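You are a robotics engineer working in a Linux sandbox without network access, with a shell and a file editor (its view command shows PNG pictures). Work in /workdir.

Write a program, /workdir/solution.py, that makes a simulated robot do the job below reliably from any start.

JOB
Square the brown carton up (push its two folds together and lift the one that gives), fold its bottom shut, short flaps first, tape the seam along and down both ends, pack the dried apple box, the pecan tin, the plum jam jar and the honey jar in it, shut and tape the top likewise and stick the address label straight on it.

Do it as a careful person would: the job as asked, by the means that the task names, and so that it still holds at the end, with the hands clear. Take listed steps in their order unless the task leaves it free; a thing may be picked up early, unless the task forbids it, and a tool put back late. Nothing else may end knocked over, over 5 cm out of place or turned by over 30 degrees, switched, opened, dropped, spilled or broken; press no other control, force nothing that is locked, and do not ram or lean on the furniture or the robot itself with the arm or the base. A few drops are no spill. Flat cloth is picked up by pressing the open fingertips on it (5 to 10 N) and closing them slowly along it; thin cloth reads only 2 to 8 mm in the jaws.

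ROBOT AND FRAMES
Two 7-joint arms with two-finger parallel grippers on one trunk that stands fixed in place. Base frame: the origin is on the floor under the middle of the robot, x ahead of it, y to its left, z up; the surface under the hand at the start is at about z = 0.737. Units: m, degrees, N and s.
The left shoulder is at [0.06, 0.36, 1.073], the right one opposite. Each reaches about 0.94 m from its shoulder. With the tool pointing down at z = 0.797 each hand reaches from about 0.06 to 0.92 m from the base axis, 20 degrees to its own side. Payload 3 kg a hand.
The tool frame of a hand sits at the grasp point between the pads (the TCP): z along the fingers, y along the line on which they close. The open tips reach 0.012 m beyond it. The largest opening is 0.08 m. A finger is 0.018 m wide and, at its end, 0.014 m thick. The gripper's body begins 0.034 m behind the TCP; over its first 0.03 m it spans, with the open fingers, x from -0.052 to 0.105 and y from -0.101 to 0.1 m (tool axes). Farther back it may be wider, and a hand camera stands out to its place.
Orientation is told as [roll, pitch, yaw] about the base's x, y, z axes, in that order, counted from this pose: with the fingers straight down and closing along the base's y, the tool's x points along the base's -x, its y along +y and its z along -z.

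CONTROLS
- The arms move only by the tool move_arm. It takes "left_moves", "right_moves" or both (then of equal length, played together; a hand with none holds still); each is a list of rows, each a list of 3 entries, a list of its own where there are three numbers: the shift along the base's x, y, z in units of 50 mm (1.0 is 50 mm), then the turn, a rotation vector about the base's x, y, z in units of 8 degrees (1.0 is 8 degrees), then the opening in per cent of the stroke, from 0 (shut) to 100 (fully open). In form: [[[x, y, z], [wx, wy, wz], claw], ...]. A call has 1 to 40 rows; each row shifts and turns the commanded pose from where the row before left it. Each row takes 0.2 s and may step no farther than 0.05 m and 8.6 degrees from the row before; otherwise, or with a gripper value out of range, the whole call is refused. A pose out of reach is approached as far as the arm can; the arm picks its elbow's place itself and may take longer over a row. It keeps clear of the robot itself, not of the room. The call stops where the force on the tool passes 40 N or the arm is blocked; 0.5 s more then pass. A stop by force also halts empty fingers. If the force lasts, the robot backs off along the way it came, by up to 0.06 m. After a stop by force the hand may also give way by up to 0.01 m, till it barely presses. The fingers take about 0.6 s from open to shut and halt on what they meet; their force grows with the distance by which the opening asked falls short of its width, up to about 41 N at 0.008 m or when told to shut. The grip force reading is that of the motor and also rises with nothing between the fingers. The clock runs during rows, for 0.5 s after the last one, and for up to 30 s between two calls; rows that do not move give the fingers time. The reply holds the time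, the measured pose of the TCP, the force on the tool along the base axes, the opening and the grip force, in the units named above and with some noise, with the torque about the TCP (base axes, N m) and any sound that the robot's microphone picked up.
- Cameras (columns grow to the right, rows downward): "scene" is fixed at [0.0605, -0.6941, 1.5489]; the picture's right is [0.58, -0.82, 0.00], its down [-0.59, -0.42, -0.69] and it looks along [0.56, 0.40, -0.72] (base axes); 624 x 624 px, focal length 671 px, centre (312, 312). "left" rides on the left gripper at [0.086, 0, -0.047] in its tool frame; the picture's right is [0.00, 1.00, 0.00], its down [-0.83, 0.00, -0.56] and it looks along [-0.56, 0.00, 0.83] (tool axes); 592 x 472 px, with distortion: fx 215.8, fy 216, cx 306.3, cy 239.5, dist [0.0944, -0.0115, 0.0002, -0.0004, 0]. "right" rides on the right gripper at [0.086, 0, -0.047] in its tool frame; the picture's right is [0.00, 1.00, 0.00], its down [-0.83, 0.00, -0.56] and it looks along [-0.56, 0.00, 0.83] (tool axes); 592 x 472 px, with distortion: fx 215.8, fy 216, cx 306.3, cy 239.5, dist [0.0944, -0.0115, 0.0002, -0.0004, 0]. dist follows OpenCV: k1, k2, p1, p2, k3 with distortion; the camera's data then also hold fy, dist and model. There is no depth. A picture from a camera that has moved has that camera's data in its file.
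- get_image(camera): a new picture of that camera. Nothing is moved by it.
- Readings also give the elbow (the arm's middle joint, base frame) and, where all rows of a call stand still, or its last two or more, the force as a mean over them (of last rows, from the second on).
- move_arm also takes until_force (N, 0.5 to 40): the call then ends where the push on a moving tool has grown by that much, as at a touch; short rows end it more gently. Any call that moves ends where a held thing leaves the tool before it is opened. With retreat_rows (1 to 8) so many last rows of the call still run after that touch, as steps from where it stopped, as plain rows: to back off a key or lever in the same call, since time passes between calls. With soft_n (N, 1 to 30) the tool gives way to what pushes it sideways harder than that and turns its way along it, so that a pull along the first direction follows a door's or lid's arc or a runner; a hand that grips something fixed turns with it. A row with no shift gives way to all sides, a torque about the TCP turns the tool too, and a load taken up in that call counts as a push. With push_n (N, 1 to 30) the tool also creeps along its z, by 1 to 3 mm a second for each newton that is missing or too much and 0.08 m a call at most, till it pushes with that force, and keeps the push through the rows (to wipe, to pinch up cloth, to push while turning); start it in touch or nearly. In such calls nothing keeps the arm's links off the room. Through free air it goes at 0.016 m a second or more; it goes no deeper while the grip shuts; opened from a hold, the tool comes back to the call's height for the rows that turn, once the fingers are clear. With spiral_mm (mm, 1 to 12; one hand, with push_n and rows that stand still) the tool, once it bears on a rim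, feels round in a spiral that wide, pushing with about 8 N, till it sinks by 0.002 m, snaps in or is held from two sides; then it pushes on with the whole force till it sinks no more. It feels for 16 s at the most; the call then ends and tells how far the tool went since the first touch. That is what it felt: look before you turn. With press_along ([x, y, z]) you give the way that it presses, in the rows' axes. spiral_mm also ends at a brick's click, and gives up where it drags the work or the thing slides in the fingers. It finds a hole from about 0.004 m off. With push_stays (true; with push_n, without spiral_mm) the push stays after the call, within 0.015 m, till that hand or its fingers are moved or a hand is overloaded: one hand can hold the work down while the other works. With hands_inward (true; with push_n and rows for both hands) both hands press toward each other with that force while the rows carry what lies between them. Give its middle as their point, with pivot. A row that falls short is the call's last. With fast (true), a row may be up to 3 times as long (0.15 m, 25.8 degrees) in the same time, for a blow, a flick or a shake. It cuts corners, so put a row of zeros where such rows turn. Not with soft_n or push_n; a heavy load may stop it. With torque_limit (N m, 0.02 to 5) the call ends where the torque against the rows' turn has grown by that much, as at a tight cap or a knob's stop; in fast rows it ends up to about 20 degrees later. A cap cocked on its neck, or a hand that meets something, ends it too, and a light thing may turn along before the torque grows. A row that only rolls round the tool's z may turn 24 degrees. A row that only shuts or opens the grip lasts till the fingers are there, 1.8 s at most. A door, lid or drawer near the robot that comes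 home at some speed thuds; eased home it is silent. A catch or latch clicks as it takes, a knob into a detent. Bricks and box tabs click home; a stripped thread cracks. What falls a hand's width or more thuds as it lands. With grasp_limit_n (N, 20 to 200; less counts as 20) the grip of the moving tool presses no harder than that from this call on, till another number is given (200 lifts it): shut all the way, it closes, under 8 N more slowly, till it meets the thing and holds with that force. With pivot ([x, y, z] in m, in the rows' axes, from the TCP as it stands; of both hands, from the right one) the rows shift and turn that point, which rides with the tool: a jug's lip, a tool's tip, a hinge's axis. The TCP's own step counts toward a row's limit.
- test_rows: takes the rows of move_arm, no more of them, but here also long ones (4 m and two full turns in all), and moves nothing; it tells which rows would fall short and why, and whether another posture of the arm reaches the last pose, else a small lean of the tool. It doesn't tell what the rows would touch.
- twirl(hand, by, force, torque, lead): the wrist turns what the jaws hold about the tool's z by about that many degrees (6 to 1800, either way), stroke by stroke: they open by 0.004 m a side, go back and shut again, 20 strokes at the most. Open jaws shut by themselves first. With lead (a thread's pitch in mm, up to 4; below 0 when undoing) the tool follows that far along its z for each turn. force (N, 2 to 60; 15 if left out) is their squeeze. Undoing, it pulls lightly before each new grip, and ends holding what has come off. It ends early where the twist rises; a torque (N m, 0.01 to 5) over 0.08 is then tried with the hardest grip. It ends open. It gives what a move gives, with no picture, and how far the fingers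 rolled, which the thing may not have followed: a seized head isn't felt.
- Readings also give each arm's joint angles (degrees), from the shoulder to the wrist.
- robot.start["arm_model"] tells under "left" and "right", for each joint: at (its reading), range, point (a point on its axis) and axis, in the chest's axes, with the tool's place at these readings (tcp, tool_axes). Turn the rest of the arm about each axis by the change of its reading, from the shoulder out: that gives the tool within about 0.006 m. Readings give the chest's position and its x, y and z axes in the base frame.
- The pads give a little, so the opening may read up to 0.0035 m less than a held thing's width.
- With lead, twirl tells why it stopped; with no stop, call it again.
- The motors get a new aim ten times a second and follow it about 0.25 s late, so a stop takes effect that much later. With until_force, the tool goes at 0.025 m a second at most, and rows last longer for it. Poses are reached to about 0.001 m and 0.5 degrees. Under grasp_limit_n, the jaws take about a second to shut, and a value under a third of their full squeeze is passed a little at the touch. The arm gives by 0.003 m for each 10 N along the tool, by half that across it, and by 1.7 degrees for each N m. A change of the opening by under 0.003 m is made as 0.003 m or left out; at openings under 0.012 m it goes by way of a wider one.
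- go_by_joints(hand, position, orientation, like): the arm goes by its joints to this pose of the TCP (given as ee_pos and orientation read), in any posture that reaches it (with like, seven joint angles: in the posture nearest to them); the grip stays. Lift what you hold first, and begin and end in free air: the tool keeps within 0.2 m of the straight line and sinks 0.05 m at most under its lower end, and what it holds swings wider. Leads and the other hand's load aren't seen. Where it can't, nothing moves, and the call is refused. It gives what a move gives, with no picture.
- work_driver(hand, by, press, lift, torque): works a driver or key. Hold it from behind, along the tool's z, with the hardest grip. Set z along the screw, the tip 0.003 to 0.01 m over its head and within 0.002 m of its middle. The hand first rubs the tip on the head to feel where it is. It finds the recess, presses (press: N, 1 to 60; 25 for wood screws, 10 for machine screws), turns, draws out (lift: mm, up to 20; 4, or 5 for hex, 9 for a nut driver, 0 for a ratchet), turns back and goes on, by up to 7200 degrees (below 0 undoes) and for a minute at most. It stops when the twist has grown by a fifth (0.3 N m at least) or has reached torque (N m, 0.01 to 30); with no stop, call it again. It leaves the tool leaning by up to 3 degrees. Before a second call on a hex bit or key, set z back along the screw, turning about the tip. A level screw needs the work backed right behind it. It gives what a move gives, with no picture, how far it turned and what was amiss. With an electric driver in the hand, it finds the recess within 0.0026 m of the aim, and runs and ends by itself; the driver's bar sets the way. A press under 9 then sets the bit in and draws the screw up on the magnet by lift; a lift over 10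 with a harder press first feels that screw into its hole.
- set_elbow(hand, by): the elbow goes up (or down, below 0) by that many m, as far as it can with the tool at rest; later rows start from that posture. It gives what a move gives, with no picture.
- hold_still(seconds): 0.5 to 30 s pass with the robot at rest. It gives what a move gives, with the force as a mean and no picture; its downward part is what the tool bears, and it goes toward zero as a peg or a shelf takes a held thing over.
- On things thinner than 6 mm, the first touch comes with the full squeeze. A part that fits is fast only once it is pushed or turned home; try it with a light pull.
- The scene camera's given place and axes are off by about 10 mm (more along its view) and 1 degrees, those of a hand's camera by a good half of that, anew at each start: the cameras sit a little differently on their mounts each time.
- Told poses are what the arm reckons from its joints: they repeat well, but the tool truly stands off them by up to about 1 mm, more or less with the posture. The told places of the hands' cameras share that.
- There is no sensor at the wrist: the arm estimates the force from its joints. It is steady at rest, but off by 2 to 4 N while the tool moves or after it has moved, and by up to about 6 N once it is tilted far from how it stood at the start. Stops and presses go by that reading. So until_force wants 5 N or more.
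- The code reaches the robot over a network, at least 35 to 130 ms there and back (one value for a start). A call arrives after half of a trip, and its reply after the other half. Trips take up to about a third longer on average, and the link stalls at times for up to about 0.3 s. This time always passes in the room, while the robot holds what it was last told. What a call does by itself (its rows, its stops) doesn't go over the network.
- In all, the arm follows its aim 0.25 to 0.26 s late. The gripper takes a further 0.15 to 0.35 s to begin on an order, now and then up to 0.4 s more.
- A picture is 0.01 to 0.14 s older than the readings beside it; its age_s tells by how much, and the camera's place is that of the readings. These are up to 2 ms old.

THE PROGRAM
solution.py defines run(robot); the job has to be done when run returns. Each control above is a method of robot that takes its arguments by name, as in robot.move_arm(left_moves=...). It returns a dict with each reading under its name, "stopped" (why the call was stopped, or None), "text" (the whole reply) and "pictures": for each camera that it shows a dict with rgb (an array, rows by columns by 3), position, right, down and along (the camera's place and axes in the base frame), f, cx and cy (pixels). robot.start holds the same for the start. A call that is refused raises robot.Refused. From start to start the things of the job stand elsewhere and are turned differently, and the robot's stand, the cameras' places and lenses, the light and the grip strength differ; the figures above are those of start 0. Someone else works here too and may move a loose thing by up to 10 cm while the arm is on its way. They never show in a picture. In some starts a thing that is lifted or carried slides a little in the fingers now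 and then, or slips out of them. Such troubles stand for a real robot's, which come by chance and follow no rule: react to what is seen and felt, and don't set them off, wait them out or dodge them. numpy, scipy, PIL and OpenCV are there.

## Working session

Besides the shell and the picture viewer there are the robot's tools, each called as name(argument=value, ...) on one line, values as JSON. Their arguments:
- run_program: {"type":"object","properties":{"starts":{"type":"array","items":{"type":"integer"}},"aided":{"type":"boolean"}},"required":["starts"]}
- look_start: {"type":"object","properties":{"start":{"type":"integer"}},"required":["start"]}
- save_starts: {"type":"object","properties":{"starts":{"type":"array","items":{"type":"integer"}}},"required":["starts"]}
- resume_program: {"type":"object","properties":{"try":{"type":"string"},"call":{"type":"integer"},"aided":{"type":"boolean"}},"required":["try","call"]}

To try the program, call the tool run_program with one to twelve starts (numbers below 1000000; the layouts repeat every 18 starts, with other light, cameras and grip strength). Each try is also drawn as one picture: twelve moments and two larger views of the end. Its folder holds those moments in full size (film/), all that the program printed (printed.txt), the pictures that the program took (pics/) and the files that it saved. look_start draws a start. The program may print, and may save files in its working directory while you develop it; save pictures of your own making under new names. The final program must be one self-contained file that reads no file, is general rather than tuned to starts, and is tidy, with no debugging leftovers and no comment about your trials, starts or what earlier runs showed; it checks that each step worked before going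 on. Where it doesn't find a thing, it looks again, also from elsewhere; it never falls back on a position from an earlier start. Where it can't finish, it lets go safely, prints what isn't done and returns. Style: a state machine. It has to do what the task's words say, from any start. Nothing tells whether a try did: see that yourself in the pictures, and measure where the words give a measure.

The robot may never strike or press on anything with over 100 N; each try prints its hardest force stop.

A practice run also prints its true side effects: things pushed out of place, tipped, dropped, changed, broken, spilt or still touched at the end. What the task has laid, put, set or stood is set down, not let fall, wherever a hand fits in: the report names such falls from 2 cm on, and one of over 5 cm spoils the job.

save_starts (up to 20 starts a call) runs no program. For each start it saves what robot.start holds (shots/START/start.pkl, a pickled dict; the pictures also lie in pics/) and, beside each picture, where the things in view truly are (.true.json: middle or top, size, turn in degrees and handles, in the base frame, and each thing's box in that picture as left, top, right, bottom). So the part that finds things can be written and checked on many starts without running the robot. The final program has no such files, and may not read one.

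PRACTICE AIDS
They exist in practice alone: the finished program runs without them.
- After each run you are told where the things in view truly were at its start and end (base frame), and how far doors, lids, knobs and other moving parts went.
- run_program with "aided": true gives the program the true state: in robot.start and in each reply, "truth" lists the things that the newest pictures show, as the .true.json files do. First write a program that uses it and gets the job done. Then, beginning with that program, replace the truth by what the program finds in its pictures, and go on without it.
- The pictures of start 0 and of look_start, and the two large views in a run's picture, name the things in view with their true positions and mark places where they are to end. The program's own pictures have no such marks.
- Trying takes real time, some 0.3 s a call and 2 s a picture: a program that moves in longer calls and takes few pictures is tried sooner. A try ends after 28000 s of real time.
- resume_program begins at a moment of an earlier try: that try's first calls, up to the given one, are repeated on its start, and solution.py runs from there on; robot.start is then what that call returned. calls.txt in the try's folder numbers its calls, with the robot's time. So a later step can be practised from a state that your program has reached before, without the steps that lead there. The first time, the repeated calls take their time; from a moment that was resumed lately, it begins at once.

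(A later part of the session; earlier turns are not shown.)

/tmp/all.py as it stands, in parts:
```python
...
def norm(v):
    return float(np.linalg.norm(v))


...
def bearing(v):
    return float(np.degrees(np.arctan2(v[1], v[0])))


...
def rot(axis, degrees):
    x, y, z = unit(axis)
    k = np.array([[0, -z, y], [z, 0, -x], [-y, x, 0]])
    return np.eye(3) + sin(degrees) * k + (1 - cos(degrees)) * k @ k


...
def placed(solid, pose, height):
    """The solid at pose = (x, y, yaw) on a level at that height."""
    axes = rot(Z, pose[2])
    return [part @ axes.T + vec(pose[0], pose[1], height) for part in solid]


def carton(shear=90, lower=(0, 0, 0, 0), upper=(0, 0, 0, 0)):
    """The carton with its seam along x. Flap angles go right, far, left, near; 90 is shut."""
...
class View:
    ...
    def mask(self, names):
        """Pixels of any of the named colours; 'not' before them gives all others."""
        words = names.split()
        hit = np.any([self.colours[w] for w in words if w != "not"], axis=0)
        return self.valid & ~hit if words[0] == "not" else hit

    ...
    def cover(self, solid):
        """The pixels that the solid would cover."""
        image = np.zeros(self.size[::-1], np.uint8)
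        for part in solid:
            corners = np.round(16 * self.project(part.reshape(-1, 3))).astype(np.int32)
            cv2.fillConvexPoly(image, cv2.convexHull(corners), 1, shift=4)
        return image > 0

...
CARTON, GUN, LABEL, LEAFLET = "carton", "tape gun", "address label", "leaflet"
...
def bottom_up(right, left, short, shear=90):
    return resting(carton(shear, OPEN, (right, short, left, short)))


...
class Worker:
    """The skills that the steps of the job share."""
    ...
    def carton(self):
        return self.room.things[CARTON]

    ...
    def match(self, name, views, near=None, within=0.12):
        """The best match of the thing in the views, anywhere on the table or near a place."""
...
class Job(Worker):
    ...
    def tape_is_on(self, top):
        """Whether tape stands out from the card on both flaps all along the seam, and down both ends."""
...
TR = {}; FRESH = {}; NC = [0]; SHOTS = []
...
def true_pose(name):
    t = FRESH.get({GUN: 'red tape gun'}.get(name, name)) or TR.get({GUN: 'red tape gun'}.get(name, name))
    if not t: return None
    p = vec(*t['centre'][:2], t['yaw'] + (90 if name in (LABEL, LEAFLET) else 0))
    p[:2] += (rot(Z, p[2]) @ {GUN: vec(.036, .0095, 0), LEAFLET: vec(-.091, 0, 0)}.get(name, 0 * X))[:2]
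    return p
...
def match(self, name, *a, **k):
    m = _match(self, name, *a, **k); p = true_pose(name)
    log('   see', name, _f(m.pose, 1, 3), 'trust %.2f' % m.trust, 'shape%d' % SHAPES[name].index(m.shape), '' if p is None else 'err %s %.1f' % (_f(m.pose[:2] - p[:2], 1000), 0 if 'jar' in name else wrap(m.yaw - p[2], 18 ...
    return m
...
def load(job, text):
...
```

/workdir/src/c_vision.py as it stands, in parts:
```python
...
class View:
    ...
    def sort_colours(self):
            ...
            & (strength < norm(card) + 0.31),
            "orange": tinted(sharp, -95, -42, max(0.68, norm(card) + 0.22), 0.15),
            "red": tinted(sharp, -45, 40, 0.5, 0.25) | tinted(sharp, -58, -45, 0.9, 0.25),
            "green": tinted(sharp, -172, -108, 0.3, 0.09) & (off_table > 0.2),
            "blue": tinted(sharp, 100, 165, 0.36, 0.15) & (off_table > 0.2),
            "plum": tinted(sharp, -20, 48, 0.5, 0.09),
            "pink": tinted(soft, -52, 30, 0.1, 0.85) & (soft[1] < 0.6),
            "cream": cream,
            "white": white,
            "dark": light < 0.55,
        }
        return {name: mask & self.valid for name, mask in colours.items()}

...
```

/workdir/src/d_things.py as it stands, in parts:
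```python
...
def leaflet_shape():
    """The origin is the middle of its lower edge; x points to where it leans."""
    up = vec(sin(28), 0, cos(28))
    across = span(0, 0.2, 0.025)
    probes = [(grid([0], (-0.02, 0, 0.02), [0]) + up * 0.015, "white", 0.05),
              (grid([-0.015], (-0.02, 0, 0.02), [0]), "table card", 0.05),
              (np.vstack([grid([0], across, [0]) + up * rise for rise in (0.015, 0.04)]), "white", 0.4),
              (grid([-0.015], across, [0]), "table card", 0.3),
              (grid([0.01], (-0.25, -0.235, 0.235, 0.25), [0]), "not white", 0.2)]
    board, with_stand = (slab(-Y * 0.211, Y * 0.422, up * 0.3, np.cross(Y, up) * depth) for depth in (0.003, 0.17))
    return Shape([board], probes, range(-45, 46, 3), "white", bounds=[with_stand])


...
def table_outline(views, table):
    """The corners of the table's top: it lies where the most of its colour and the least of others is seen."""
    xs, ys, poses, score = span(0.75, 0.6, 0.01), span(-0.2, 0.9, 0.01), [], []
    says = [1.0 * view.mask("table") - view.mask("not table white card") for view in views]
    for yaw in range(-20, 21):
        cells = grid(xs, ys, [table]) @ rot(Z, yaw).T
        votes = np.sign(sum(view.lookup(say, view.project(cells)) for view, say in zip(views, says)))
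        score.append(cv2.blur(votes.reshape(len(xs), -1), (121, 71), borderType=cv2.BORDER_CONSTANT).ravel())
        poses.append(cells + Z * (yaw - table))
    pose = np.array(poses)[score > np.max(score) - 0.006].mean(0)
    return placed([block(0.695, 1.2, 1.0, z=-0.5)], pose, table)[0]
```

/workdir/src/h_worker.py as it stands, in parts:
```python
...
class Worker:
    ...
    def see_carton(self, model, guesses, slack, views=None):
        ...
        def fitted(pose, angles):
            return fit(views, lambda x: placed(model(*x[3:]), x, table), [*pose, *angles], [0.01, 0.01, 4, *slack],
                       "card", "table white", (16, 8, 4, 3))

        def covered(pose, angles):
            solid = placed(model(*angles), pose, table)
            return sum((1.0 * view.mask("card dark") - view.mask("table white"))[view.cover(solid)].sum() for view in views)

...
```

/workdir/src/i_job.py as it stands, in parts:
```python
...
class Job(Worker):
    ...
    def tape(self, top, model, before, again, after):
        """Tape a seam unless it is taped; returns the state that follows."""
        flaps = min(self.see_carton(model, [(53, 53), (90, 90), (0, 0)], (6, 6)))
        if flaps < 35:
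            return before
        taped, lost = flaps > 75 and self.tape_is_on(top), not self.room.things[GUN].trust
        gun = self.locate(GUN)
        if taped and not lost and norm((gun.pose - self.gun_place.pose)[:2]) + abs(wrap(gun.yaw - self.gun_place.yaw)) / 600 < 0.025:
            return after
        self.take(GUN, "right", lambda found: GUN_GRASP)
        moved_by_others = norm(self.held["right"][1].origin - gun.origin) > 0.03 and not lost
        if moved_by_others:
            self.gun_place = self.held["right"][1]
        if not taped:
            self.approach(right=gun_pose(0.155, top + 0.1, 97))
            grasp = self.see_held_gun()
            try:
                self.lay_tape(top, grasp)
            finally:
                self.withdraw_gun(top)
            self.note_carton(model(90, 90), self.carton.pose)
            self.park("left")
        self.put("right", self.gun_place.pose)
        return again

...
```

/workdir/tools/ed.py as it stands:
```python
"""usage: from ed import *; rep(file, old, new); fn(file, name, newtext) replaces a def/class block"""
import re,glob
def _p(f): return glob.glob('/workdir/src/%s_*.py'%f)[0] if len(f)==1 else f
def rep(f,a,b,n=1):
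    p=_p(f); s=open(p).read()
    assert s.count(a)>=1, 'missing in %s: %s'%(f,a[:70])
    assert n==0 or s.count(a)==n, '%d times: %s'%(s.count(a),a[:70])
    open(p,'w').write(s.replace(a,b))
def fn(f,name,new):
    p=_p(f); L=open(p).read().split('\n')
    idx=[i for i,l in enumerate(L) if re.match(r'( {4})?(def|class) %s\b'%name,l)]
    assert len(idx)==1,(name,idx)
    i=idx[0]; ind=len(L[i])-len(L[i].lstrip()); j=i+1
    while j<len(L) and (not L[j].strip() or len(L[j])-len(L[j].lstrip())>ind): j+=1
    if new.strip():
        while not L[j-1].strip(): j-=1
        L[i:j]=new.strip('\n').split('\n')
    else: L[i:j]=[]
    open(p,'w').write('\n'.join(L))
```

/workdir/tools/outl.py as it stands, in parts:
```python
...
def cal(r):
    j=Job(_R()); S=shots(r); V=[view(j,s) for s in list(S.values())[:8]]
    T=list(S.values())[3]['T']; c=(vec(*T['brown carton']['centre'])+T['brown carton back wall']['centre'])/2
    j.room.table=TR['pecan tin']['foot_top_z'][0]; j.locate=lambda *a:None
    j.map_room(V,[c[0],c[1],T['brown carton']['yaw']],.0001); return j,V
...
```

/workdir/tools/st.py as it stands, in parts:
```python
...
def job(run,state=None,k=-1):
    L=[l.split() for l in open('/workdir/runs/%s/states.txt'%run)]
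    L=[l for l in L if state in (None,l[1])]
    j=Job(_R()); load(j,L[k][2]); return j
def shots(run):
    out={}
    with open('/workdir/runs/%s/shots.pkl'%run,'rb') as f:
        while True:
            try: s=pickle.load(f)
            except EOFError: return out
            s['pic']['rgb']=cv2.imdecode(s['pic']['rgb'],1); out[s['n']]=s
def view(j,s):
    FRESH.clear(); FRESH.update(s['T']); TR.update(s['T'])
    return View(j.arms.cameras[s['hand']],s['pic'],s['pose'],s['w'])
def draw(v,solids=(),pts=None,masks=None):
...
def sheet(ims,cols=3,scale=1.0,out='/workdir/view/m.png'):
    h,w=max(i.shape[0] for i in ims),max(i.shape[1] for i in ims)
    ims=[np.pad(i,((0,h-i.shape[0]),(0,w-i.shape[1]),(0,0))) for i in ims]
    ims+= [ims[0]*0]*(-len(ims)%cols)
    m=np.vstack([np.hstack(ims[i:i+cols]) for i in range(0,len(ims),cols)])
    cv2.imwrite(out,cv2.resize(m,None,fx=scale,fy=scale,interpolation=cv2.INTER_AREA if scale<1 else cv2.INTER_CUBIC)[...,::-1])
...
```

View /workdir/view/m.png

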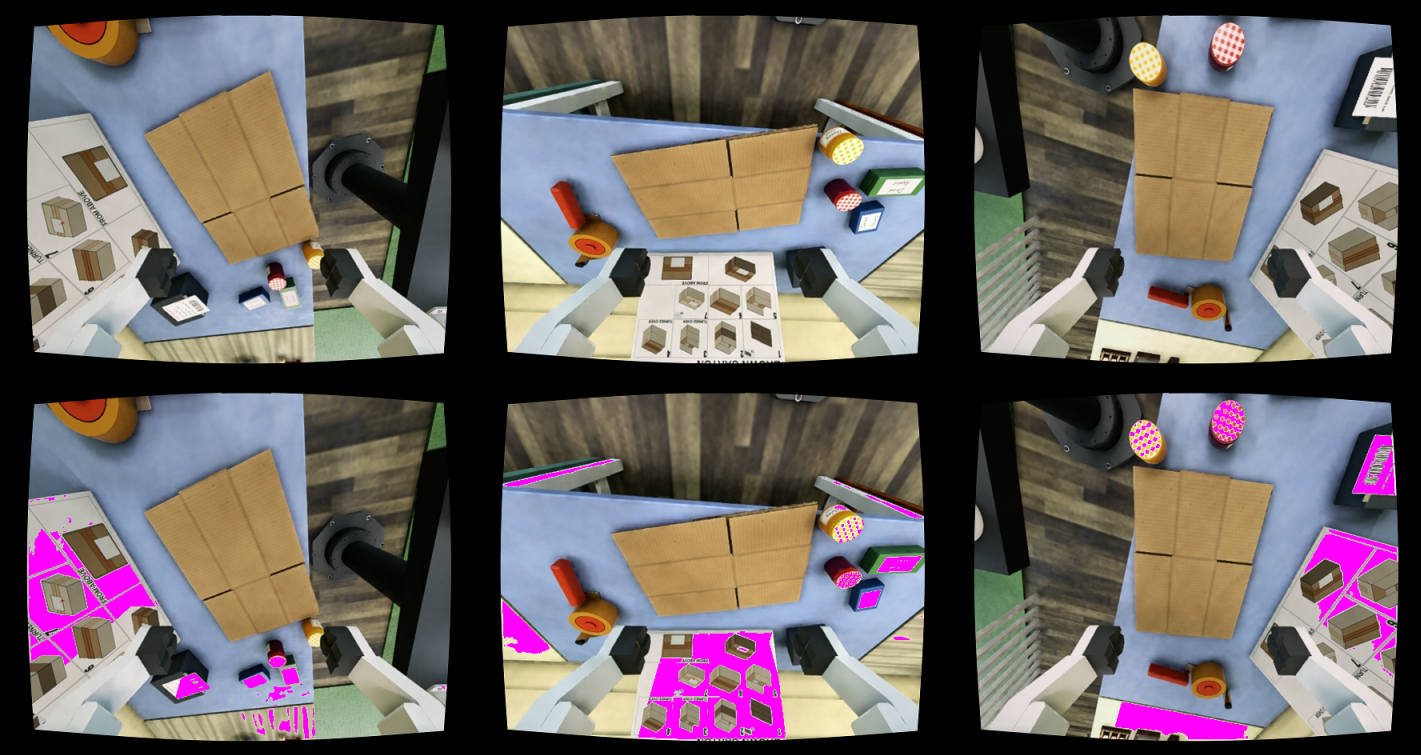

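```bash
cd /workdir && cat tools/seeall.py; grep -n -A8 "== tape_bottom @345" runs/072_start1009/log.txt | cut -c1-150
cat > /tmp/t.py <<'E'
exec(open('/workdir/tools/st.py').read())
r='072_start1009'; j=job(r,'tape_bottom',1); S=shots(r); N=[n for n in S if n>345][:2]; V=[view(j,S[n]) for n in N]
so=lambda a:placed(bottom_up(a,a,88),j.carton.pose,j.room.table)
sheet([draw(v,[so(53)]) for v in V]+[draw(v,[so(53)],masks='card dark') for v in V],2,1)
E
python3 /tmp/t.py
```

```text
"""re-run the carton looks of past runs offline. usage: seeall.py runglobs"""
exec(open('/workdir/tools/st.py').read())
import re,collections
log=lambda *a:0
R=collections.defaultdict(list); rng=np.random.default_rng(0)
G={'square':lambda j:j.see_carton(lying_carton,[(s,) for s in (j.shear,2,20,45,70,90)],[6]),
   'turn':lambda j:j.see_carton(bottom_up,[(0,0,87,90),(0,0,0,90)],(2,2,2,3)),
   'tape_bottom':lambda j:j.see_carton(lambda r,l:bottom_up(r,l,88),[(53,53),(90,90),(0,0)],(6,6)),
   'tape_top':lambda j:j.see_carton(lambda r,l:upright(r,l,85,85),[(53,53),(90,90),(0,0)],(6,6))}
for k in 'splay pack fold_top_short fold_top_long'.split(): G[k]=Job.see_top_flaps
for d in sorted(sum((glob.glob('/workdir/runs/%s_*'%g) for g in sys.argv[1:]),[])):
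    run=d.split('/')[-1]; j=job(run); S=shots(run); L=open(d+'/log.txt').read().split('\n'); pics=[]; j.shear=2
    for l in L:
        if re.match(r'#\d+ pic',l): pics.append(int(l.split()[0][1:]))
        m=re.match(r'   see carton (\S+) ',l)
        if m and S[pics[-1]]['state'] in G:
            st=S[pics[-1]]['state']; V=[view(j,S[n]) for n in pics[-2:]]; p=vec(*map(float,m[1].split(',')))
            j.note_carton(lying_carton(2),p+rng.normal(size=3)*(.005,.005,1.5)); j.look_at_carton=lambda *a:V; t0=time.time()
            key=' '.join(re.sub(r'\d+',lambda k:str(int(round(int(k[0])/26)*26)),w) for w in l.split('|')[1].split() if ('w' not in w or st=='square') and not re.search(r'f(8[5-9]|-?\d)$',w))
            try: a=G[st](j)
            except Trouble: print('FAIL',run,pics[-1],l); continue
            j.shear=90; R[st,key].append([*(j.carton.pose-p)*(1000,1000,1),*a,j.carton.trust*100,(time.time()-t0)*10])
for k,v in sorted(R.items()):
    v=np.array(v); print(k,len(v),' '.join('%.0f..%.0f'%x for x in zip(v.min(0),v.max(0))))
467:== tape_bottom @345 t680 real846
468-#346 >look L 514,-173,1166 F-1,1,0 w80 | R 523,-417,1173 F5,-1,2 w80 M0.0,0.5,0.2 lw88 c599,-387,884 y-2 t90  
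469-#347 pic left
470-#348 pic right
471-   see carton 0.605,-0.299,-2.752 [53.1 52.9] trust 0.65 err 0,1 yaw -0.8 | lw88
472-#349 >park L 369,499,1100 F-1,1,-0 w80 lw88 c599,-387,884 y-2 t90  
473-#350 >look R 681,-670,1034 F0,-2,2 w80 lw88 c599,-387,884 y-2 t90  
474-#351 pic right
475-   see tape gun 0.749,-0.704,350.392 trust 0.87 shape0 err 0,1 0.4 
```

View /workdir/view/m.png

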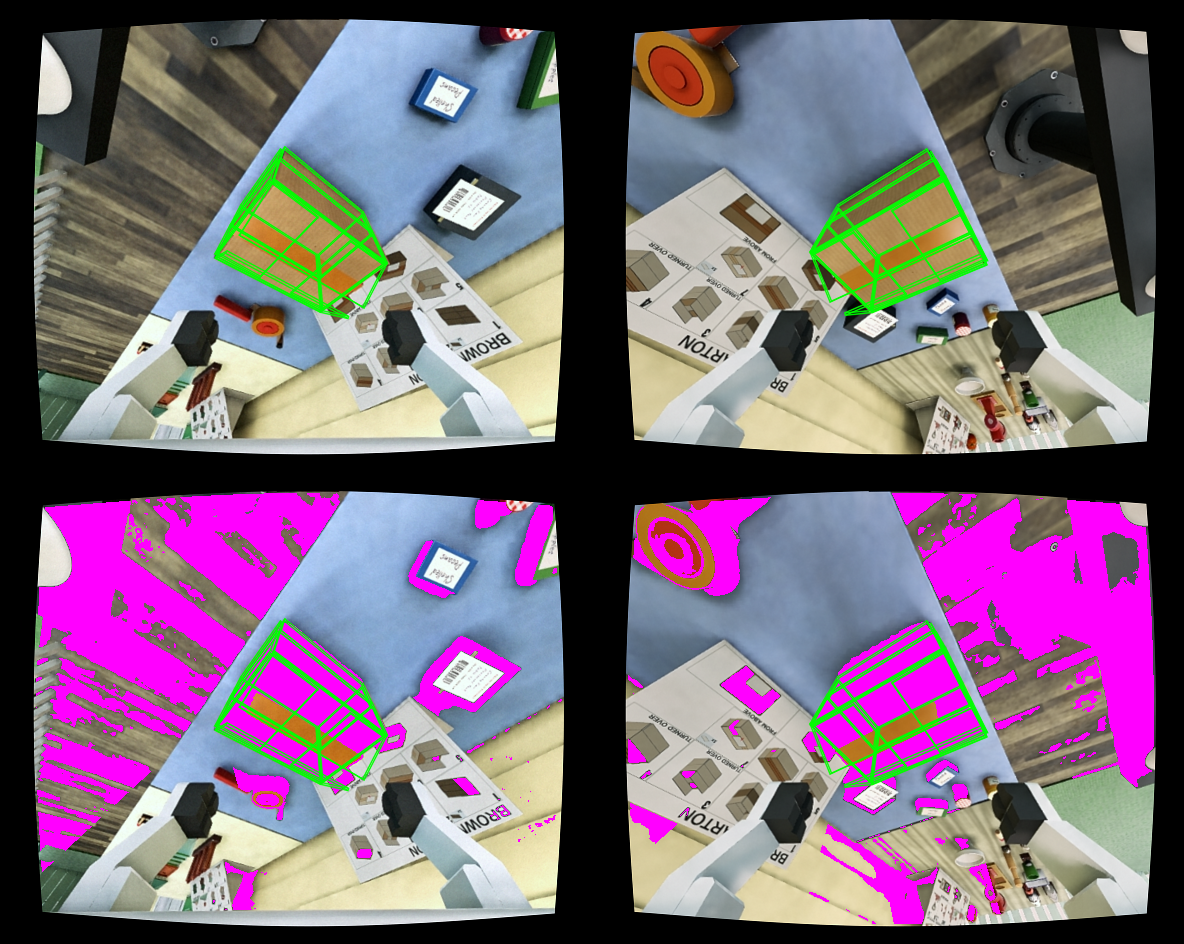

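```bash
cd /workdir && cat > /tmp/e.py <<'E'
exec(open('/workdir/tools/ed.py').read())
rep('c','''            "white": white,
''','''            "white": white,
            "paper": white | (strength < np.minimum(0.2, 0.8 * off_table)) & (light > 0.75),
''')
rep('d','''+ up * 0.015, "white", 0.05),''','''+ up * 0.015, "paper", 0.05),''')
rep('d','''for rise in (0.015, 0.04)]), "white", 0.4),''','''for rise in (0.015, 0.04)]), "paper", 0.4),''')
rep('d','''[0]), "not white", 0.2)]''','''[0]), "not paper", 0.2)]''')
rep('d','''range(-45, 46, 3), "white", bounds''','''range(-45, 46, 3), "paper", bounds''')
rep('d','''view.mask("not table white card")''','''view.mask("not table paper card")''')
rep('h','''"card", "table white", (16''','''"card", "table paper", (16''')
rep('h','''sum((1.0 * view.mask("card dark") - view.mask("table white"))[view.cover(solid)].sum() for view in views)''','''sum((3 * view.mask("card dark orange") - 2 * view.valid)[view.cover(solid)].sum() for view in views)''')
rep('i','''        if flaps < 35:
            return before
        taped, lost = flaps > 75 and self.tape_is_on(top), not self.room.things[GUN].trust
''','''        taped, lost = self.visits[again] > 1 and self.tape_is_on(top), not self.room.things[GUN].trust
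        if flaps < 35 and not taped:
            return before
''')
E
python3 /tmp/e.py
cat > tools/leaf.py <<'E'
exec(open('/workdir/tools/outl.py').read().split('if __name__')[0])
log=lambda *a:0
def two(r):
    j,V=cal(r); out=[]
    for name,vs in ((LEAFLET,V[2:6]),(GUN,V[1:5]),*((n,[V[0],V[5],V[7]]) for n in (LABEL,*GOODS))):
        f=Worker.match(j,name,vs); j.room.things[name]=f; FRESH.update(TR); t=true_pose(name)
        out.append('%.0f/%.0f'%(f.trust*100,norm((f.pose-t)[:2])*1000))
    t=j.room.top[0]; yaw=bearing(t[1]-t[0]); P=t@rot(Z,yaw)
    return '%d %s n%.3f '%(int(r.split('start')[1])%18,r[9:],P[:,0].min())+' '.join(out)
if __name__=='__main__':
    R=Pool(2).map(two,sys.argv[1:] or pickle.load(open('/tmp/surveys.pkl','rb')))
    for i in range(0,len(R),2): print('   ||   '.join(R[i:i+2]))
E
OMP_NUM_THREADS=1 python3 tools/leaf.py
```

```text
multiprocessing.pool.RemoteTraceback: 
"""
Traceback (most recent call last):
  File "/workdir/tools/leaf.py", line 7, in two
    out.append('%.0f/%.0f'%(f.trust*100,norm((f.pose-t)[:2])*1000))
                                              ~~~~~~^~
TypeError: unsupported operand type(s) for -: 'float' and 'NoneType'
"""

The above exception was the direct cause of the following exception:

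Traceback (most recent call last):
  File "/workdir/tools/leaf.py", line 11, in <module>
    R=Pool(2).map(two,sys.argv[1:] or pickle.load(open('/tmp/surveys.pkl','rb')))
TypeError: unsupported operand type(s) for -: 'float' and 'NoneType'
```

```bash
cd /workdir && OMP_NUM_THREADS=1 timeout 560 python3 tools/seeall.py 071 072 | cut -c1-170
```

```text
('fold_top_long', 'ftf-52 ltf78 rtf78') 11 -0..1 -0..0 -0..0 -50..-47 -1..1 78..78 78..78 74..86 1..1
('fold_top_short', 'ftf-52') 11 -1..1 -0..0 -0..0 -50..-47 -0..1 -2..0 -1..78 64..81 1..1
('fold_top_short', 'ftf-52 ltf26 rtf78') 2 -0..-0 -0..-0 0..0 -50..-50 1..1 15..15 78..78 67..72 1..1
('fold_top_short', 'ftf-52 rtf78') 11 -0..0 -0..0 -0..0 -50..-47 -1..1 -2..1 78..78 67..81 1..1
('pack', 'ftf-52') 47 -2..1 -1..0 -0..0 -50..-47 -1..2 -2..1 -1..78 63..83 1..1
('splay', '') 11 -1..1 -0..0 -0..0 1..3 0..2 -2..2 -1..78 68..82 1..12
('splay', 'ftf-52') 11 -1..1 -1..0 -0..0 -50..-47 -1..1 -2..1 -1..78 64..81 1..1
('square', 'lw0') 13 -0..1 -0..1 -0..0 2..2 50..93 1..8
('square', 'lw104') 12 -1..0 -1..0 -0..0 93..94 58..87 1..8
('square', 'lw26') 4 -0..-0 -0..0 -0..0 27..33 70..95 7..8
('square', 'lw52') 6 -1..0 -0..0 -0..0 44..58 66..71 1..8
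('tape_bottom', '') 17 -1..1 -1..0 -0..0 82..93 84..91 65..87 1..4
('tape_bottom', 'bbf52 fbf52') 12 -1..1 -0..0 -0..0 51..57 52..54 68..85 1..1
('tape_top', '') 9 -0..1 -0..1 -0..0 84..91 89..93 79..90 1..1
('tape_top', 'btf52 ftf52') 16 -1..1 -0..0 -0..0 49..90 52..90 58..91 1..5
('turn', '') 24 -0..1 -0..1 -0..0 -2..2 -2..2 87..87 87..91 57..83 1..3
```

```bash
cd /workdir && for d in runs/07[12]_*; do echo -n "${d##*/}: "; awk '/^== tape_top/{p=1} /^== label/{p=0} p&&/see carton/' $d/log.txt | sed -E 's/.*(\[.*\]).*\|/\1/' | tr '\n' ';'; echo; done; sed -n 1,109p src/z_dev.py | cut -c1-240
```

```text
071_start1004: [50.7 52.3] btf53 ftf53 ltf88 lw87 rtf88;[50.5 53. ] btf53 ftf53 ltf88 lw87 rtf88;[50.8 56.9] btf53 ftf53 ltf88 lw87 rtf88;[48.6 57.9] btf53 ftf53 ltf88 lw87 rtf88;[90. 90.] btf53 ftf56 lw87 rtf88;
071_start1012: [51.1 56.7] btf53 ftf53 ltf88 lw87 rtf88;[86.3 92.6] ;
071_start1014: [51.9 56.9] btf53 ftf53 ltf88 lw87 rtf88;[85.  91.9] lw88;
071_start1017: [52.5 56.7] btf53 ftf53 ltf88 rtf88;[86.3 90.7] ;
071_start1025: [51.3 55.5] btf53 ftf53 ltf88 rtf88;[85.9 91.5] ;
071_start1040: [51.5 52.9] btf53 ftf53 ltf88 lw87 rtf88;[51.9 52.7] btf53 ftf53 ltf88 lw87 rtf88;
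072_start1004: [51.2 57.1] btf53 ftf53 ltf88 lw87 rtf88;[91.1 90.1] lw87;
072_start1009: 
072_start1011: [51.6 56.1] btf53 ftf53 ltf88 rtf88;[86.9 90.3] ;
072_start1022: 
072_start1032: 
072_start1035: [50.8 52.5] btf53 ftf53 ltf88 lw87 rtf88;[84.1 88.7] lw87;
072_start1043: [51.5 55.1] btf53 ftf53 ltf88 rtf88;[85.  90.2] ;
072_start1058: [52.7 57.4] btf53 ftf53 ltf88 rtf88;[85.8 90.1] ;


# ======================================================================= DEV ONLY
import pickle, base64, time, traceback, sys, zlib
np.set_printoptions(precision=1, suppress=True, linewidth=200)
TR = {}; FRESH = {}; NC = [0]; SHOTS = []
def log(*a):
    with open('log.txt', 'a') as f: print(*a, file=f)
def _f(v, k=1, d=0): return ','.join('%.*f' % (d, x * k) for x in v)
def _angles():
    return ' '.join(''.join(w[0] for w in n.split()[2:]) + '%d' % t['now'] for n, t in sorted(FRESH.items()) if 'now' in t and 'carton' in n and abs(t['now']) >= 2 and abs(t['now'] - 90) > 1 and 'back wall' not in n and 'right wall' not in 
def _carton():
    t = FRESH.get('brown carton')
    return 'c%s y%.0f t%d' % (_f(t['centre'], 1000), t['yaw'], t['tilt']) if t else ''
def _take(r):
    tr = r.get('truth') or []
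    if isinstance(tr, dict): tr = tr['things']
    FRESH.clear(); FRESH.update({t['name']: t for t in tr}); TR.update(FRESH)
def _where():
    f = sys._getframe(2); out = []
    while f:
        if isinstance(f.f_locals.get('self'), Worker) and f.f_code.co_name not in ('go', 'both', 'run', 'wrapped', 'push_long_flaps', 'roll', 'push', 'pinch'): out.append(f.f_code.co_name)
        f = f.f_back
    return out[0] if out and out[0] != 'travel' else '>' + (out[1] if len(out) > 1 else '')
_call = Arms.call
def call(self, control, **k):
    NC[0] += 1
    try: r = _call(self, control, **k)
    except Trouble as e: log('#%d REFUSED' % NC[0], str(e)[:200]); raise
    _take(r)
    if control == 'get_image':
        h = k['camera']; p = dict(r['pictures'][h]); p['rgb'] = cv2.imencode('.png', np.asarray(p['rgb']))[1]
        with open('shots.pkl', 'ab') as f: pickle.dump(dict(n=NC[0], hand=h, pic=p, pose=self.pose(h), w=self.opening(h), T=dict(FRESH), tag=_where(), state=STATE[0]), f)
        log('#%d pic' % NC[0], h); return r
    hs = [h for h in HANDS if h + '_moves' in k or k.get('hand') == h or control == 'hold_still']
    s = ' | '.join('%s %s F%s w%.0f' % (h[0].upper(), _f(r[h + '_ee_pos'], 1000), _f(r[h + '_force']), r[h + '_grip_width'] * 1000) + (' M%s' % _f(r[h + '_moment'], 1, 1) if norm(r[h + '_moment']) > .45 else '') + (' e%.0f' % (1000 * norm(s
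    extra = ' '.join(l for l in r['text'].split('\n') if not l.startswith(('left_', 'right_', 'chest', 't:')) and 'joints allow' not in l and ' so far' not in l)
    log('#%d' % NC[0], _where(), s, _angles(), _carton(), ('!! ' + extra[:230]) if extra.strip() and control != 'set_elbow' else '', '' if control in ('move_arm', 'hold_still') else control.upper())
    if 'reach' in extra or control == 'set_elbow' or control == 'go_by_joints' or any(r[h + '_joint angles'][5] < -5 or r[h + '_elbow'][2] < 1.15 for h in hs): log('    joints', *[_f(r[h + '_joint angles']) for h in hs])
    return r
Arms.call = call
def true_pose(name):
    t = FRESH.get({GUN: 'red tape gun'}.get(name, name)) or TR.get({GUN: 'red tape gun'}.get(name, name))
    if not t: return None
    p = vec(*t['centre'][:2], t['yaw'] + (90 if name in (LABEL, LEAFLET) else 0))
    p[:2] += (rot(Z, p[2]) @ {GUN: vec(.036, .0095, 0), LEAFLET: vec(-.091, 0, 0)}.get(name, 0 * X))[:2]
    return p
def held_truth(place, axes):
    t = FRESH.get('red tape gun')
    return t and (GUN_GRASP[1] @ ((vec(*t['centre']) - place) @ axes) + GUN_GRASP[0]) * 1000 - (-36, -9.5, 29)
_match = Worker.match
def match(self, name, *a, **k):
    m = _match(self, name, *a, **k); p = true_pose(name)
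    log('   see', name, _f(m.pose, 1, 3), 'trust %.2f' % m.trust, 'shape%d' % SHAPES[name].index(m.shape), '' if p is None else 'err %s %.1f' % (_f(m.pose[:2] - p[:2], 1000), 0 if 'jar' in name else wrap(m.yaw - p[2], 180)), 'tilt%d' % TR[n
    return m
Worker.match = match
_see = Worker.see_carton
def see_carton(self, *a, **k):
    r = _see(self, *a, **k); c = self.carton; s = ''
    for a, b in (('brown carton left wall', 'brown carton right wall'), ('brown carton', 'brown carton back wall')):
        if a in FRESH and b in FRESH: s = 'err %s' % _f(c.pose[:2] - (vec(*FRESH[a]['centre']) + FRESH[b]['centre'])[:2] / 2, 1000)
    if 'brown carton' in FRESH: s += ' yaw %.1f' % wrap(c.yaw - FRESH['brown carton']['yaw'], 180)
    log('   see carton', _f(c.pose, 1, 3), r, 'trust %.2f' % c.trust, s, '|', _angles()); return r
Worker.see_carton = see_carton
STATE = ['']
def dump(job):
    d = {k: v for k, v in job.__dict__.items() if k not in ('arms', 'room', 'squaring', 'closing', 'held', 'reserved')}
    d['gun_place'] = job.gun_place and job.gun_place.pose
    d['cams'] = {h: c.__dict__ for h, c in job.arms.cameras.items()}; d['claw'] = job.arms.claw
    d['room'] = job.room.table, job.room.top, {n: (f.pose, f.shape.solid if n == CARTON else SHAPES[n].index(f.shape)) for n, f in job.room.things.items()}
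    return base64.b64encode(zlib.compress(pickle.dumps(d))).decode()
def load(job, text):
    d = pickle.loads(zlib.decompress(base64.b64decode(text)))
    for h, c in d.pop('cams').items(): job.arms.cameras[h].__dict__.update({'card_hue': vec(.19, -.51), **c})
    job.packing = d.get('packing', False); d.pop('res', 0); d.pop('flip_shift', 0)
    job.arms.claw = d.pop('claw'); z, top, things = d.pop('room'); job.room = Room(z, top)
    for n, (p, s) in things.items():
        if n == CARTON: job.note_carton(s, p)
        else: job.room.things[n] = Found(SHAPES[n][s], p, z, 1)
    d['gun_place'] = Frame(things[GUN][0] if d['gun_place'] is None else d['gun_place'], z) if GUN in things or d['gun_place'] is not None else None
    d.pop('visits'); job.__dict__.update(d)
def _wrap(name):
    inner = getattr(Job, name)
    def wrapped(self):
        STATE[0] = name
        log('== %s @%d t%.0f real%.0f' % (name, NC[0], self.arms.reading['t'], time.time() - T0))
        with open('states.txt', 'a') as f: print(NC[0], name, dump(self), file=f)
        if name == STOP: raise SystemExit
        try: return inner(self)
        except Trouble as e:
            log('TROUBLE', name, e); NT[0] += 1
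            if NT[0] > MAXT: raise SystemExit
            raise
    setattr(Job, name, wrapped)
for _n in Job.STEPS: _wrap(_n)
_feel = Job.feel_table
def feel(self):
    z = self.room.table; _feel(self); t = TR.get('red tape gun') or TR.get('pecan tin')
    if t: log('   table seen %.1f felt %.1f' % tuple(1000 * (v - t['foot_top_z'][0]) for v in (z, self.room.table)))
Job.feel_table = feel
T0 = time.time(); NT = [0]; STOP = None; RESUME = None; MAXT = 2
def run(robot):
    _take(robot.start); job = Job(robot)
    try:
        if RESUME: NC[0] = RESUME[0]; load(job, RESUME[2]); job.run(RESUME[1])
        else: job.run()
    except SystemExit: pass
    except Exception: log('CRASH', traceback.format_exc())
    log('END', STATE[0], 't%.0f real%.0f' % (job.arms.reading['t'], time.time() - T0))
```

```bash
cd /workdir && sed -i 's/norm((f.pose-t)\[:2\])\*1000))/-1 if t is None else norm((f.pose-t)[:2])*1000))/; s/j,V=cal(r); out/TR.clear(); j,V=cal(r); out/' tools/leaf.py && OMP_NUM_THREADS=1 python3 tools/leaf.py
```

```text
0 0 n0.433 80/-1 85/3 81/3 86/2 87/2 90/1 92/2   ||   0 1008 n0.433 79/-1 76/2 92/4 89/1 86/2 88/3 94/3
1 1 n0.473 84/-1 84/1 95/3 95/2 89/3 97/2 64/2   ||   1 19 n0.469 87/-1 86/-1 96/4 94/2 85/4 96/1 72/1
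1 1063 n0.466 84/-1 85/1 94/3 95/3 89/3 96/2 68/3   ||   1 1009 n0.473 84/-1 88/-1 94/4 89/3 90/3 96/1 68/1
2 20 n0.395 84/2 88/1 94/3 83/2 88/2 94/3 85/3   ||   3 3 n0.469 87/-1 85/2 90/4 85/2 86/2 100/1 93/1
4 22 n0.462 89/2 77/2 82/4 92/2 80/4 86/3 99/2   ||   4 1012 n0.462 86/2 84/2 82/2 91/2 86/3 88/1 99/2
5 23 n0.408 89/-1 78/2 96/3 81/2 77/4 79/3 97/2   ||   6 6 n0.314 82/-1 83/1 92/1 91/2 73/2 90/1 94/1
6 24 n0.318 87/-1 82/1 95/3 91/3 65/2 92/2 96/2   ||   6 1014 n0.313 86/-1 78/1 90/2 87/1 77/1 86/1 97/2
6 1032 n0.309 87/-1 86/1 93/3 97/2 66/3 86/2 98/2   ||   8 1070 n0.357 86/-1 82/1 88/3 93/2 76/3 93/4 77/4
9 27 n0.396 84/2 77/0 81/4 92/3 83/4 93/2 94/3   ||   9 1017 n0.399 83/2 76/1 95/3 87/1 81/1 95/0 96/2
9 1035 n0.398 83/2 76/0 82/4 88/2 81/2 91/1 95/2   ||   10 1072 n0.332 87/2 80/2 91/3 78/2 81/3 94/1 86/2
11 1001 n0.422 85/-1 88/3 97/3 81/2 84/2 91/1 79/2   ||   13 1003 n0.436 84/-1 86/2 96/1 82/2 92/2 95/1 95/2
14 14 n0.386 88/3 85/1 95/0 91/2 89/1 91/2 96/2   ||   14 32 n0.388 85/3 86/3 98/1 96/2 94/1 92/1 94/2
14 1040 n0.388 87/3 86/1 95/0 88/2 90/2 90/2 92/2   ||   14 1004 n0.382 87/4 88/3 91/0 93/2 90/2 89/2 96/3
14 1022 n0.389 88/5 86/2 83/1 85/2 89/2 89/3 88/4   ||   14 1058 n0.386 88/1 89/2 95/1 88/2 90/2 94/0 96/0
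15 15 n0.492 81/-1 89/-1 97/4 89/2 91/2 91/3 97/3   ||   15 1023 n0.490 89/-1 90/-1 91/3 89/0 90/2 82/3 81/2
17 17 n0.313 82/0 85/1 95/1 84/0 75/2 82/2 100/1   ||   17 35 n0.316 84/1 88/1 90/3 81/0 77/3 82/2 98/2
17 1007 n0.316 81/0 83/1 89/4 83/1 78/3 80/2 95/2   ||   17 1025 n0.318 84/1 86/2 87/3 87/1 78/2 87/3 98/3
17 1043 n0.318 81/1 83/2 93/2 84/1 82/2 86/1 99/1
```

```bash
cd /workdir && sed -n 1,176p src/f_plan.py; cat src/g_arms.py
```

```text
# --------------------------------------------------------------------------- room and reach

SHOULDER = {hand: vec(0.06, 0.36 * SIDE[hand], 1.073) for hand in HANDS}
WRIST = 0.207
PALM = np.vstack([
    grid((-0.03, 0, 0.03), span(0, 0.1, 0.025), (-0.036, -0.07, -0.1)),
    grid((-0.052, 0.055, 0.08, 0.105), (-0.024, 0, 0.024), (-0.035, -0.07)),
    grid((-0.088, -0.06), (-0.03, 0, 0.03), (-0.11, -0.135, -0.16)),
    *(circle(0.046, z) for z in (-0.11, -0.15)),
    *(circle(0.06, z) for z in (-0.18, -0.22, -0.26)),
])


def hand_points(pose, claw=100):
    """Points on the hand and the wrist."""
    half = 0.0004 * claw
    fingers = [grid((-HALF_FINGER, HALF_FINGER), (-half - thick, -half, half, half + thick), [z])
               for z, thick in ((TIP, 0.014), (-0.012, 0.018), (-0.03, 0.026))]
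    return np.vstack([PALM, *fingers]) @ pose[1].T + pose[0]


def solid_points(solid):
    """Points along the edges of a solid."""
    points = []
    for part in solid:
        for ends in (np.roll(part, 1, 1), part[::-1]):
            for a, b in zip(part.reshape(-1, 3), ends.reshape(-1, 3)):
                points.append(np.linspace(a, b, 1 + int(norm(b - a) / 0.025), endpoint=False))
    return np.vstack(points)


def in_tool(points, grasp):
    return (points - grasp[0]) @ grasp[1]


def distance(points, part):
    """How far the points lie outside a block or a drum, at least; below 0 inside it."""
    edges = np.array([part[0, 1], part[0, -1], part[1, 0]]) - part[0, 0]
    size, offsets = np.linalg.norm(edges, axis=1), points - part.mean((0, 1))
    a, b, c = np.moveaxis(np.abs(offsets @ (edges.T / size)) - size / 2, -1, 0)
    if len(part[0]) > 4:
        a = b = np.linalg.norm(np.cross(offsets, unit(edges[2])), axis=-1) - norm(part[0, 0] - part[0].mean(0))
    return np.maximum(np.maximum(a, b), c)


def twist(axes):
    """How far the tool is turned about its fingers, apart from its lean."""
    turn = axes @ DOWN
    return np.degrees(np.arctan2(turn[..., 1, 0] - turn[..., 0, 1], turn[..., 0, 0] + turn[..., 1, 1]))


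def wrist_angle(hand, place, axes):
    """About what the last joint reads in this pose."""
    arm = place - SHOULDER[hand]
    ahead = np.degrees(np.arctan2(arm[..., 1], arm[..., 0]))
    aside = axes[..., 1, 2] * cos(ahead) - axes[..., 0, 2] * sin(ahead)
    return wrap(SIDE[hand] * (twist(axes) - ahead + 85 * aside) + 45) - 45


def reach(hand, place, axes):
    """By how much the arm could stretch farther."""
    arm = place - WRIST * axes[..., 2] - SHOULDER[hand]
    along = (arm * axes[..., 2]).sum(-1)
    return 0.71 - np.hypot(along, np.sqrt((arm ** 2).sum(-1) - along ** 2) - 0.088)


def ease(hand, place, axes):
    """How far the arm is from being stretched out, folded up or at the end of its last joint."""
    unfolded = np.linalg.norm(place - WRIST * axes[..., 2] - SHOULDER[hand], axis=-1) - 0.252
    turn_left = 164 - np.abs(wrist_angle(hand, place, axes) + 45)
    return np.minimum(np.minimum(reach(hand, place, axes), unfolded), 0.002 * turn_left)


def blend(hand, start, goal):
    """Poses on the way from start to goal, with the wrist turning the way that it can go."""
    turn = SIDE[hand] * (wrist_angle(hand, *goal) - wrist_angle(hand, *start))
    turn += wrap(twist(goal[1]) - twist(start[1]) - turn)
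    ends = [np.r_[place, rotvec(axes @ DOWN @ rot(Z, -twist(axes))), twist(start[1]) + extra]
            for (place, axes), extra in ((start, 0), (goal, turn))]
    count = 2 + int(max(norm(goal[0] - start[0]) / 0.038, norm((ends[1] - ends[0])[3:]) / 7))
    return [(v[:3], matrix(v[3:6]) @ rot(Z, v[6]) @ DOWN) for v in np.linspace(*ends, count)]


def within_reach(hand, pose, height):
    """The pose lifted to at least that height and drawn in as far as the arm needs."""
    place, axes = pose
    if place[2] >= height:
        return pose
    place = vec(place[0], place[1], height)
    while reach(hand, place, axes) < 0.012:
        place = place + 0.005 * unit((SHOULDER[hand] - place) * (1, 1, 0))
    return place, axes


def viewpoint(hand, target, away, yaw, tilt):
    """A pose from which the hand's camera looks at target, as near to that yaw and tilt as it can."""
    ahead = bearing(target - SHOULDER[hand])
    for share in np.linspace(0, 1, 11):
        level, slant = heading(yaw + share * wrap(ahead - yaw)), tilt + share * max(0, 55 - tilt)
        along, down = leaning(level, slant), leaning(level, slant + 90)
        axes = np.array([np.cross(down, along), down, along]).T @ CAMERA_AXES.T
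        place = target - along * away - axes @ CAMERA_AT
        if ease(hand, place, axes) > 0.02:
            break
    return place, axes


def elbow_room(left, right):
    """How far the left wrist stays from the right arm, with the hands in these poses."""
    wrist, arm = (place - WRIST * axes[..., 2] - SHOULDER["right"] for place, axes in (left, right))
    return np.cross(arm, wrist)[..., 2] / np.linalg.norm(arm[..., :2], axis=-1) - 0.135


def handle_room(right):
    """How far the end of the held tape gun's handle stays from the right shoulder's post and crosspiece."""
    place, axes = right
    end = place + 0.101 * axes[..., 0] - SHOULDER["right"]
    across = np.cross(Z, place - WRIST * axes[..., 2] - SHOULDER["right"])
    across /= np.linalg.norm(across, axis=-1, keepdims=True)
    nearest = across * np.clip((end * across).sum(-1, keepdims=True), -0.075, 0.075)
    return np.linalg.norm([end - nearest, end * (1, 1, 0)], axis=-1).min(0) - 0.078


def room_inside(points):
    """How far points, in the open carton's frame, stay from its walls and flaps; the right flap is bent out."""
    x, y, z = points[points[:, 2] < TOP_HINGE + FLAP + 0.005].T
    return np.min([LENGTH / 2 - np.abs(x), WIDTH / 2 - y, WIDTH / 2 + y + np.maximum(0, z - TOP_HINGE)])


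class Sweep:
    """The room that a stage of the work needs round the carton, and the poses that it must reach."""

    def __init__(self, poses, points, feet, gaps=()):
        self.poses, self.feet, self.gaps = poses, feet, gaps
        points = np.vstack([points] + [hand_points(pose) for hand in poses for pose in poses[hand]])
        points = points[np.argsort(points[:, 2])]
        _, lowest = np.unique(np.round(points[:, :2] / 0.015), axis=0, return_index=True)
        self.points = points[lowest][points[lowest, 2] < 0.3]


def squaring_sweep():
    squared = Frame((SQUARED_AT, 0, 0), 0)
    poses = {"left": [fold_stop(3, 0), fold_stop(10, 0.06), fold_stop(23, 0.07), fold_stop(46, 0.04, 112, 0.06)],
             "right": [fold_lift(2, -0.015, 15), fold_lift(50, 0, 35, 0.06), fold_lift(135, 0, 35, SQUARE_SHIFT)]}
    for hand in HANDS:
        poses[hand] += squared(stand_clamp(hand, 0, 0, 0.012), stand_clamp(hand, 90, 0, 0.03),
                               short_pair(hand, -10, 0.12), short_pair(hand, 90, 0.05))
    tubes = [placed(lying_carton(shear), (SQUARED_AT + WIDTH / 2 * cos(shear), 0, 0), 0) for shear in (60, 135)]
    points = solid_points(lying_carton(2) + tubes[0] + tubes[1] + [drum(0.153, 0, SQUARED_AT)])
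    feet = np.vstack([grid((-0.205, 0.12), (-0.05, 0.05), [0]), corners_of([block(0.25, 0.18, 0, SQUARED_AT)])])
    return Sweep(poses, points, feet)


def closing_sweep():
    poses, flipped = {hand: [] for hand in HANDS}, Frame((FLIP_SHIFT, 0, 0), 0)
    splayed = placed(resting(carton(90, (90,) * 4, (-85, 0, 0, 0))), flipped.pose, 0)
    points = [solid_points(splayed + [block(0.31, 0.18, 0.1, FLIP_SHIFT / 2, z=0.05), block(0.25, 0.18, 0)])]
    for hinge, there in ((BOTTOM_HINGE, Frame((0, 0, 0), 0)), (TOP_HINGE, flipped)):
        poses["left"] += there(seam_hold(hinge, 0.06), edge_hold(hinge, 0))
        for x, z, slope in ((0.147, -0.044, 97), (0.155, 0.1, 97), (-0.136, -0.045, 33), (-0.142, -0.005, 35),
                            (-0.155, -0.04, 45)):
            (place, axes), = there(gun_pose(x, hinge + z, slope))
            poses["right"].append((place, axes))
            points.append(in_tool(solid_points(SHAPES[GUN][0].solid), GUN_GRASP) @ axes.T + place)
    for hand in HANDS:
        poses[hand] += [flip_clamp(hand, turned, 0, 0.012) for turned in (0, 180)]
        poses[hand] += [flip_clamp(hand, turned, 0.05) for turned in (45, 90, 135)]
        poses[hand] += [long_push(hand, BOTTOM_HINGE, 95, 0.04)]
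    poses["left"] += flipped(flap_brace(0, 0.04), long_push("left", TOP_HINGE, -25, 0.08, 88))
    poses["right"] += flipped(long_push("right", TOP_HINGE, -75, 0.1, 75), box_slot(1, 0.02, 0.24),
                              box_slot(-1, 0.03, 0.03), short_push(-1, -10, 0.085, 45), short_push(1, -10, 0.085, 45))
    gaps = [(elbow_room, flipped(seam_hold(0, 0), gun_pose(0.17, 0, 97))),
            (handle_room, [gun_pose(-0.129, 0.145, 33)]), (handle_room, flipped(gun_pose(-0.135, 0.095, 35)))]
    return Sweep(poses, np.vstack(points), corners_of([block(0.25, 0.18, 0)]), gaps)


# --------------------------------------------------------------------------- the arms

HOME = {"left": (vec(0.37, 0.5, 1.1), DOWN), "right": (vec(0.39, -0.64, 1.1), DOWN)}
ELBOW_UP = [0, -4, 0, 128, 0, 55, 0]
MOST_ROWS = 40


class Arms:
    """Cuts paths of poses into rows, sends them and keeps the newest readings."""

    def __init__(self, robot):
        self.robot, self.reading = robot, dict(robot.start)
        self.cameras = {hand: Camera() for hand in HANDS}
        self.claw = dict.fromkeys(HANDS, 100)
        self.aim = {hand: self.pose(hand) for hand in HANDS}
        self.heard = ""

    def pose(self, hand):
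        turn = Rotation.from_euler("xyz", self.reading[hand + "_orientation"], degrees=True)
        return vec(*self.reading[hand + "_ee_pos"]), turn.as_matrix() @ DOWN

    def force(self, hand):
        return vec(*self.reading[hand + "_force"])

    def opening(self, hand):
        return self.reading[hand + "_grip_width"]

    def call(self, control, **arguments):
        try:
            reply = getattr(self.robot, control)(**arguments)
        except self.robot.Refused as refusal:
            raise Trouble(f"{control} was refused: {refusal}") from refusal
        self.reading.update(reply)
        self.heard += " ".join(line for line in reply["text"].splitlines() if "heard" in line)
        return reply

    def move(self, paths, step=0.04, claw=None, touching=False, **options):
        """Take each hand through its poses; returns whether a touch that was asked for ended the move.

        With touching, the path goes on from the last aim, so that a press is kept as it is.
        """
        here = {hand: self.aim[hand] if touching else self.pose(hand) for hand in paths}
        rows = {hand: [] for hand in paths}
        if claw is not None:
            self.claw.update(dict.fromkeys(paths, claw))
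        for k in range(max(map(len, paths.values()))):
            there = {hand: path[min(k, len(path) - 1)] for hand, path in paths.items()}
            change = {h: (there[h][0] - here[h][0], rotvec(there[h][1] @ here[h][1].T)) for h in paths}
            count = 1 + int(max(max(norm(shift) / step, norm(turn) / 8.2) for shift, turn in change.values()))
            for hand, (shift, turn) in change.items():
                row = [(shift / count / 0.05).tolist(), (turn / count / 8).tolist(), float(self.claw[hand])]
                rows[hand] += [row] * count
            here = there
        self.aim.update(here)
        allowed = 0.03
        for first in range(0, max(map(len, rows.values())), MOST_ROWS):
            part = {hand + "_moves": rows[hand][first:first + MOST_ROWS] for hand in paths}
            stopped = self.call("move_arm", **part, **options)["stopped"]
            if "out of reach" in self.reading["text"]:
                allowed = 0.01
            if stopped:
                self.aim.update({hand: self.pose(hand) for hand in paths})
                if "until_force" in options and "left the tool" not in stopped:
                    return True
                raise Trouble(stopped)
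        for hand in paths:
            if norm(self.pose(hand)[0] - here[hand][0]) > allowed:
                self.aim.update({hand: self.pose(hand) for hand in paths})
                raise FellShort(f"the {hand} hand did not get where it was sent")
        return False

    def grip(self, hand, claw, **options):
        self.move({hand: [self.aim[hand]] * 2}, claw=claw, touching=True, **options)

    def press(self, hand, force):
        """Sink in small steps until the hand bears down with that force; returns how far its aim sank."""
        start = self.aim[hand][0][2]
        for _ in range(10):
            missing = force - self.force(hand)[2]
            if abs(missing) < 1 + force / 10:
                return start - self.aim[hand][0][2]
            self.move({hand: [raised(self.aim[hand], -np.clip(missing / 3000, -0.004, 0.004))]}, touching=True)
        raise Trouble(f"the {hand} hand found nothing to press on")

    def wait(self, seconds):
        self.call("hold_still", seconds=seconds)

    def twisted(self, hand, degrees):
        joints = self.reading[hand + "_joint angles"]
        return max(abs(joints[2]), abs(joints[4])) > degrees

    def by_joints(self, hand, pose, posture):
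        angles = Rotation.from_matrix(pose[1] @ DOWN).as_euler("xyz", degrees=True)
        self.call("go_by_joints", hand=hand, position=pose[0].tolist(), orientation=angles.tolist(), like=posture)
        self.aim[hand] = pose

    def raise_elbows(self, hands):
        """Bring elbows that have swung aside back up, away from the trunk and the table."""
        for hand in hands:
            arm = backed(self.pose(hand), WRIST)[0] - SHOULDER[hand]
            if abs(heading(bearing(arm) + 90) @ (self.reading[hand + "_elbow"] - SHOULDER[hand])) > 0.1:
                self.call("set_elbow", hand=hand, by=0.3)

    def view(self, hand):
        picture = self.call("get_image", camera=hand)["pictures"][hand]
        return View(self.cameras[hand], picture, self.pose(hand), self.opening(hand))
```

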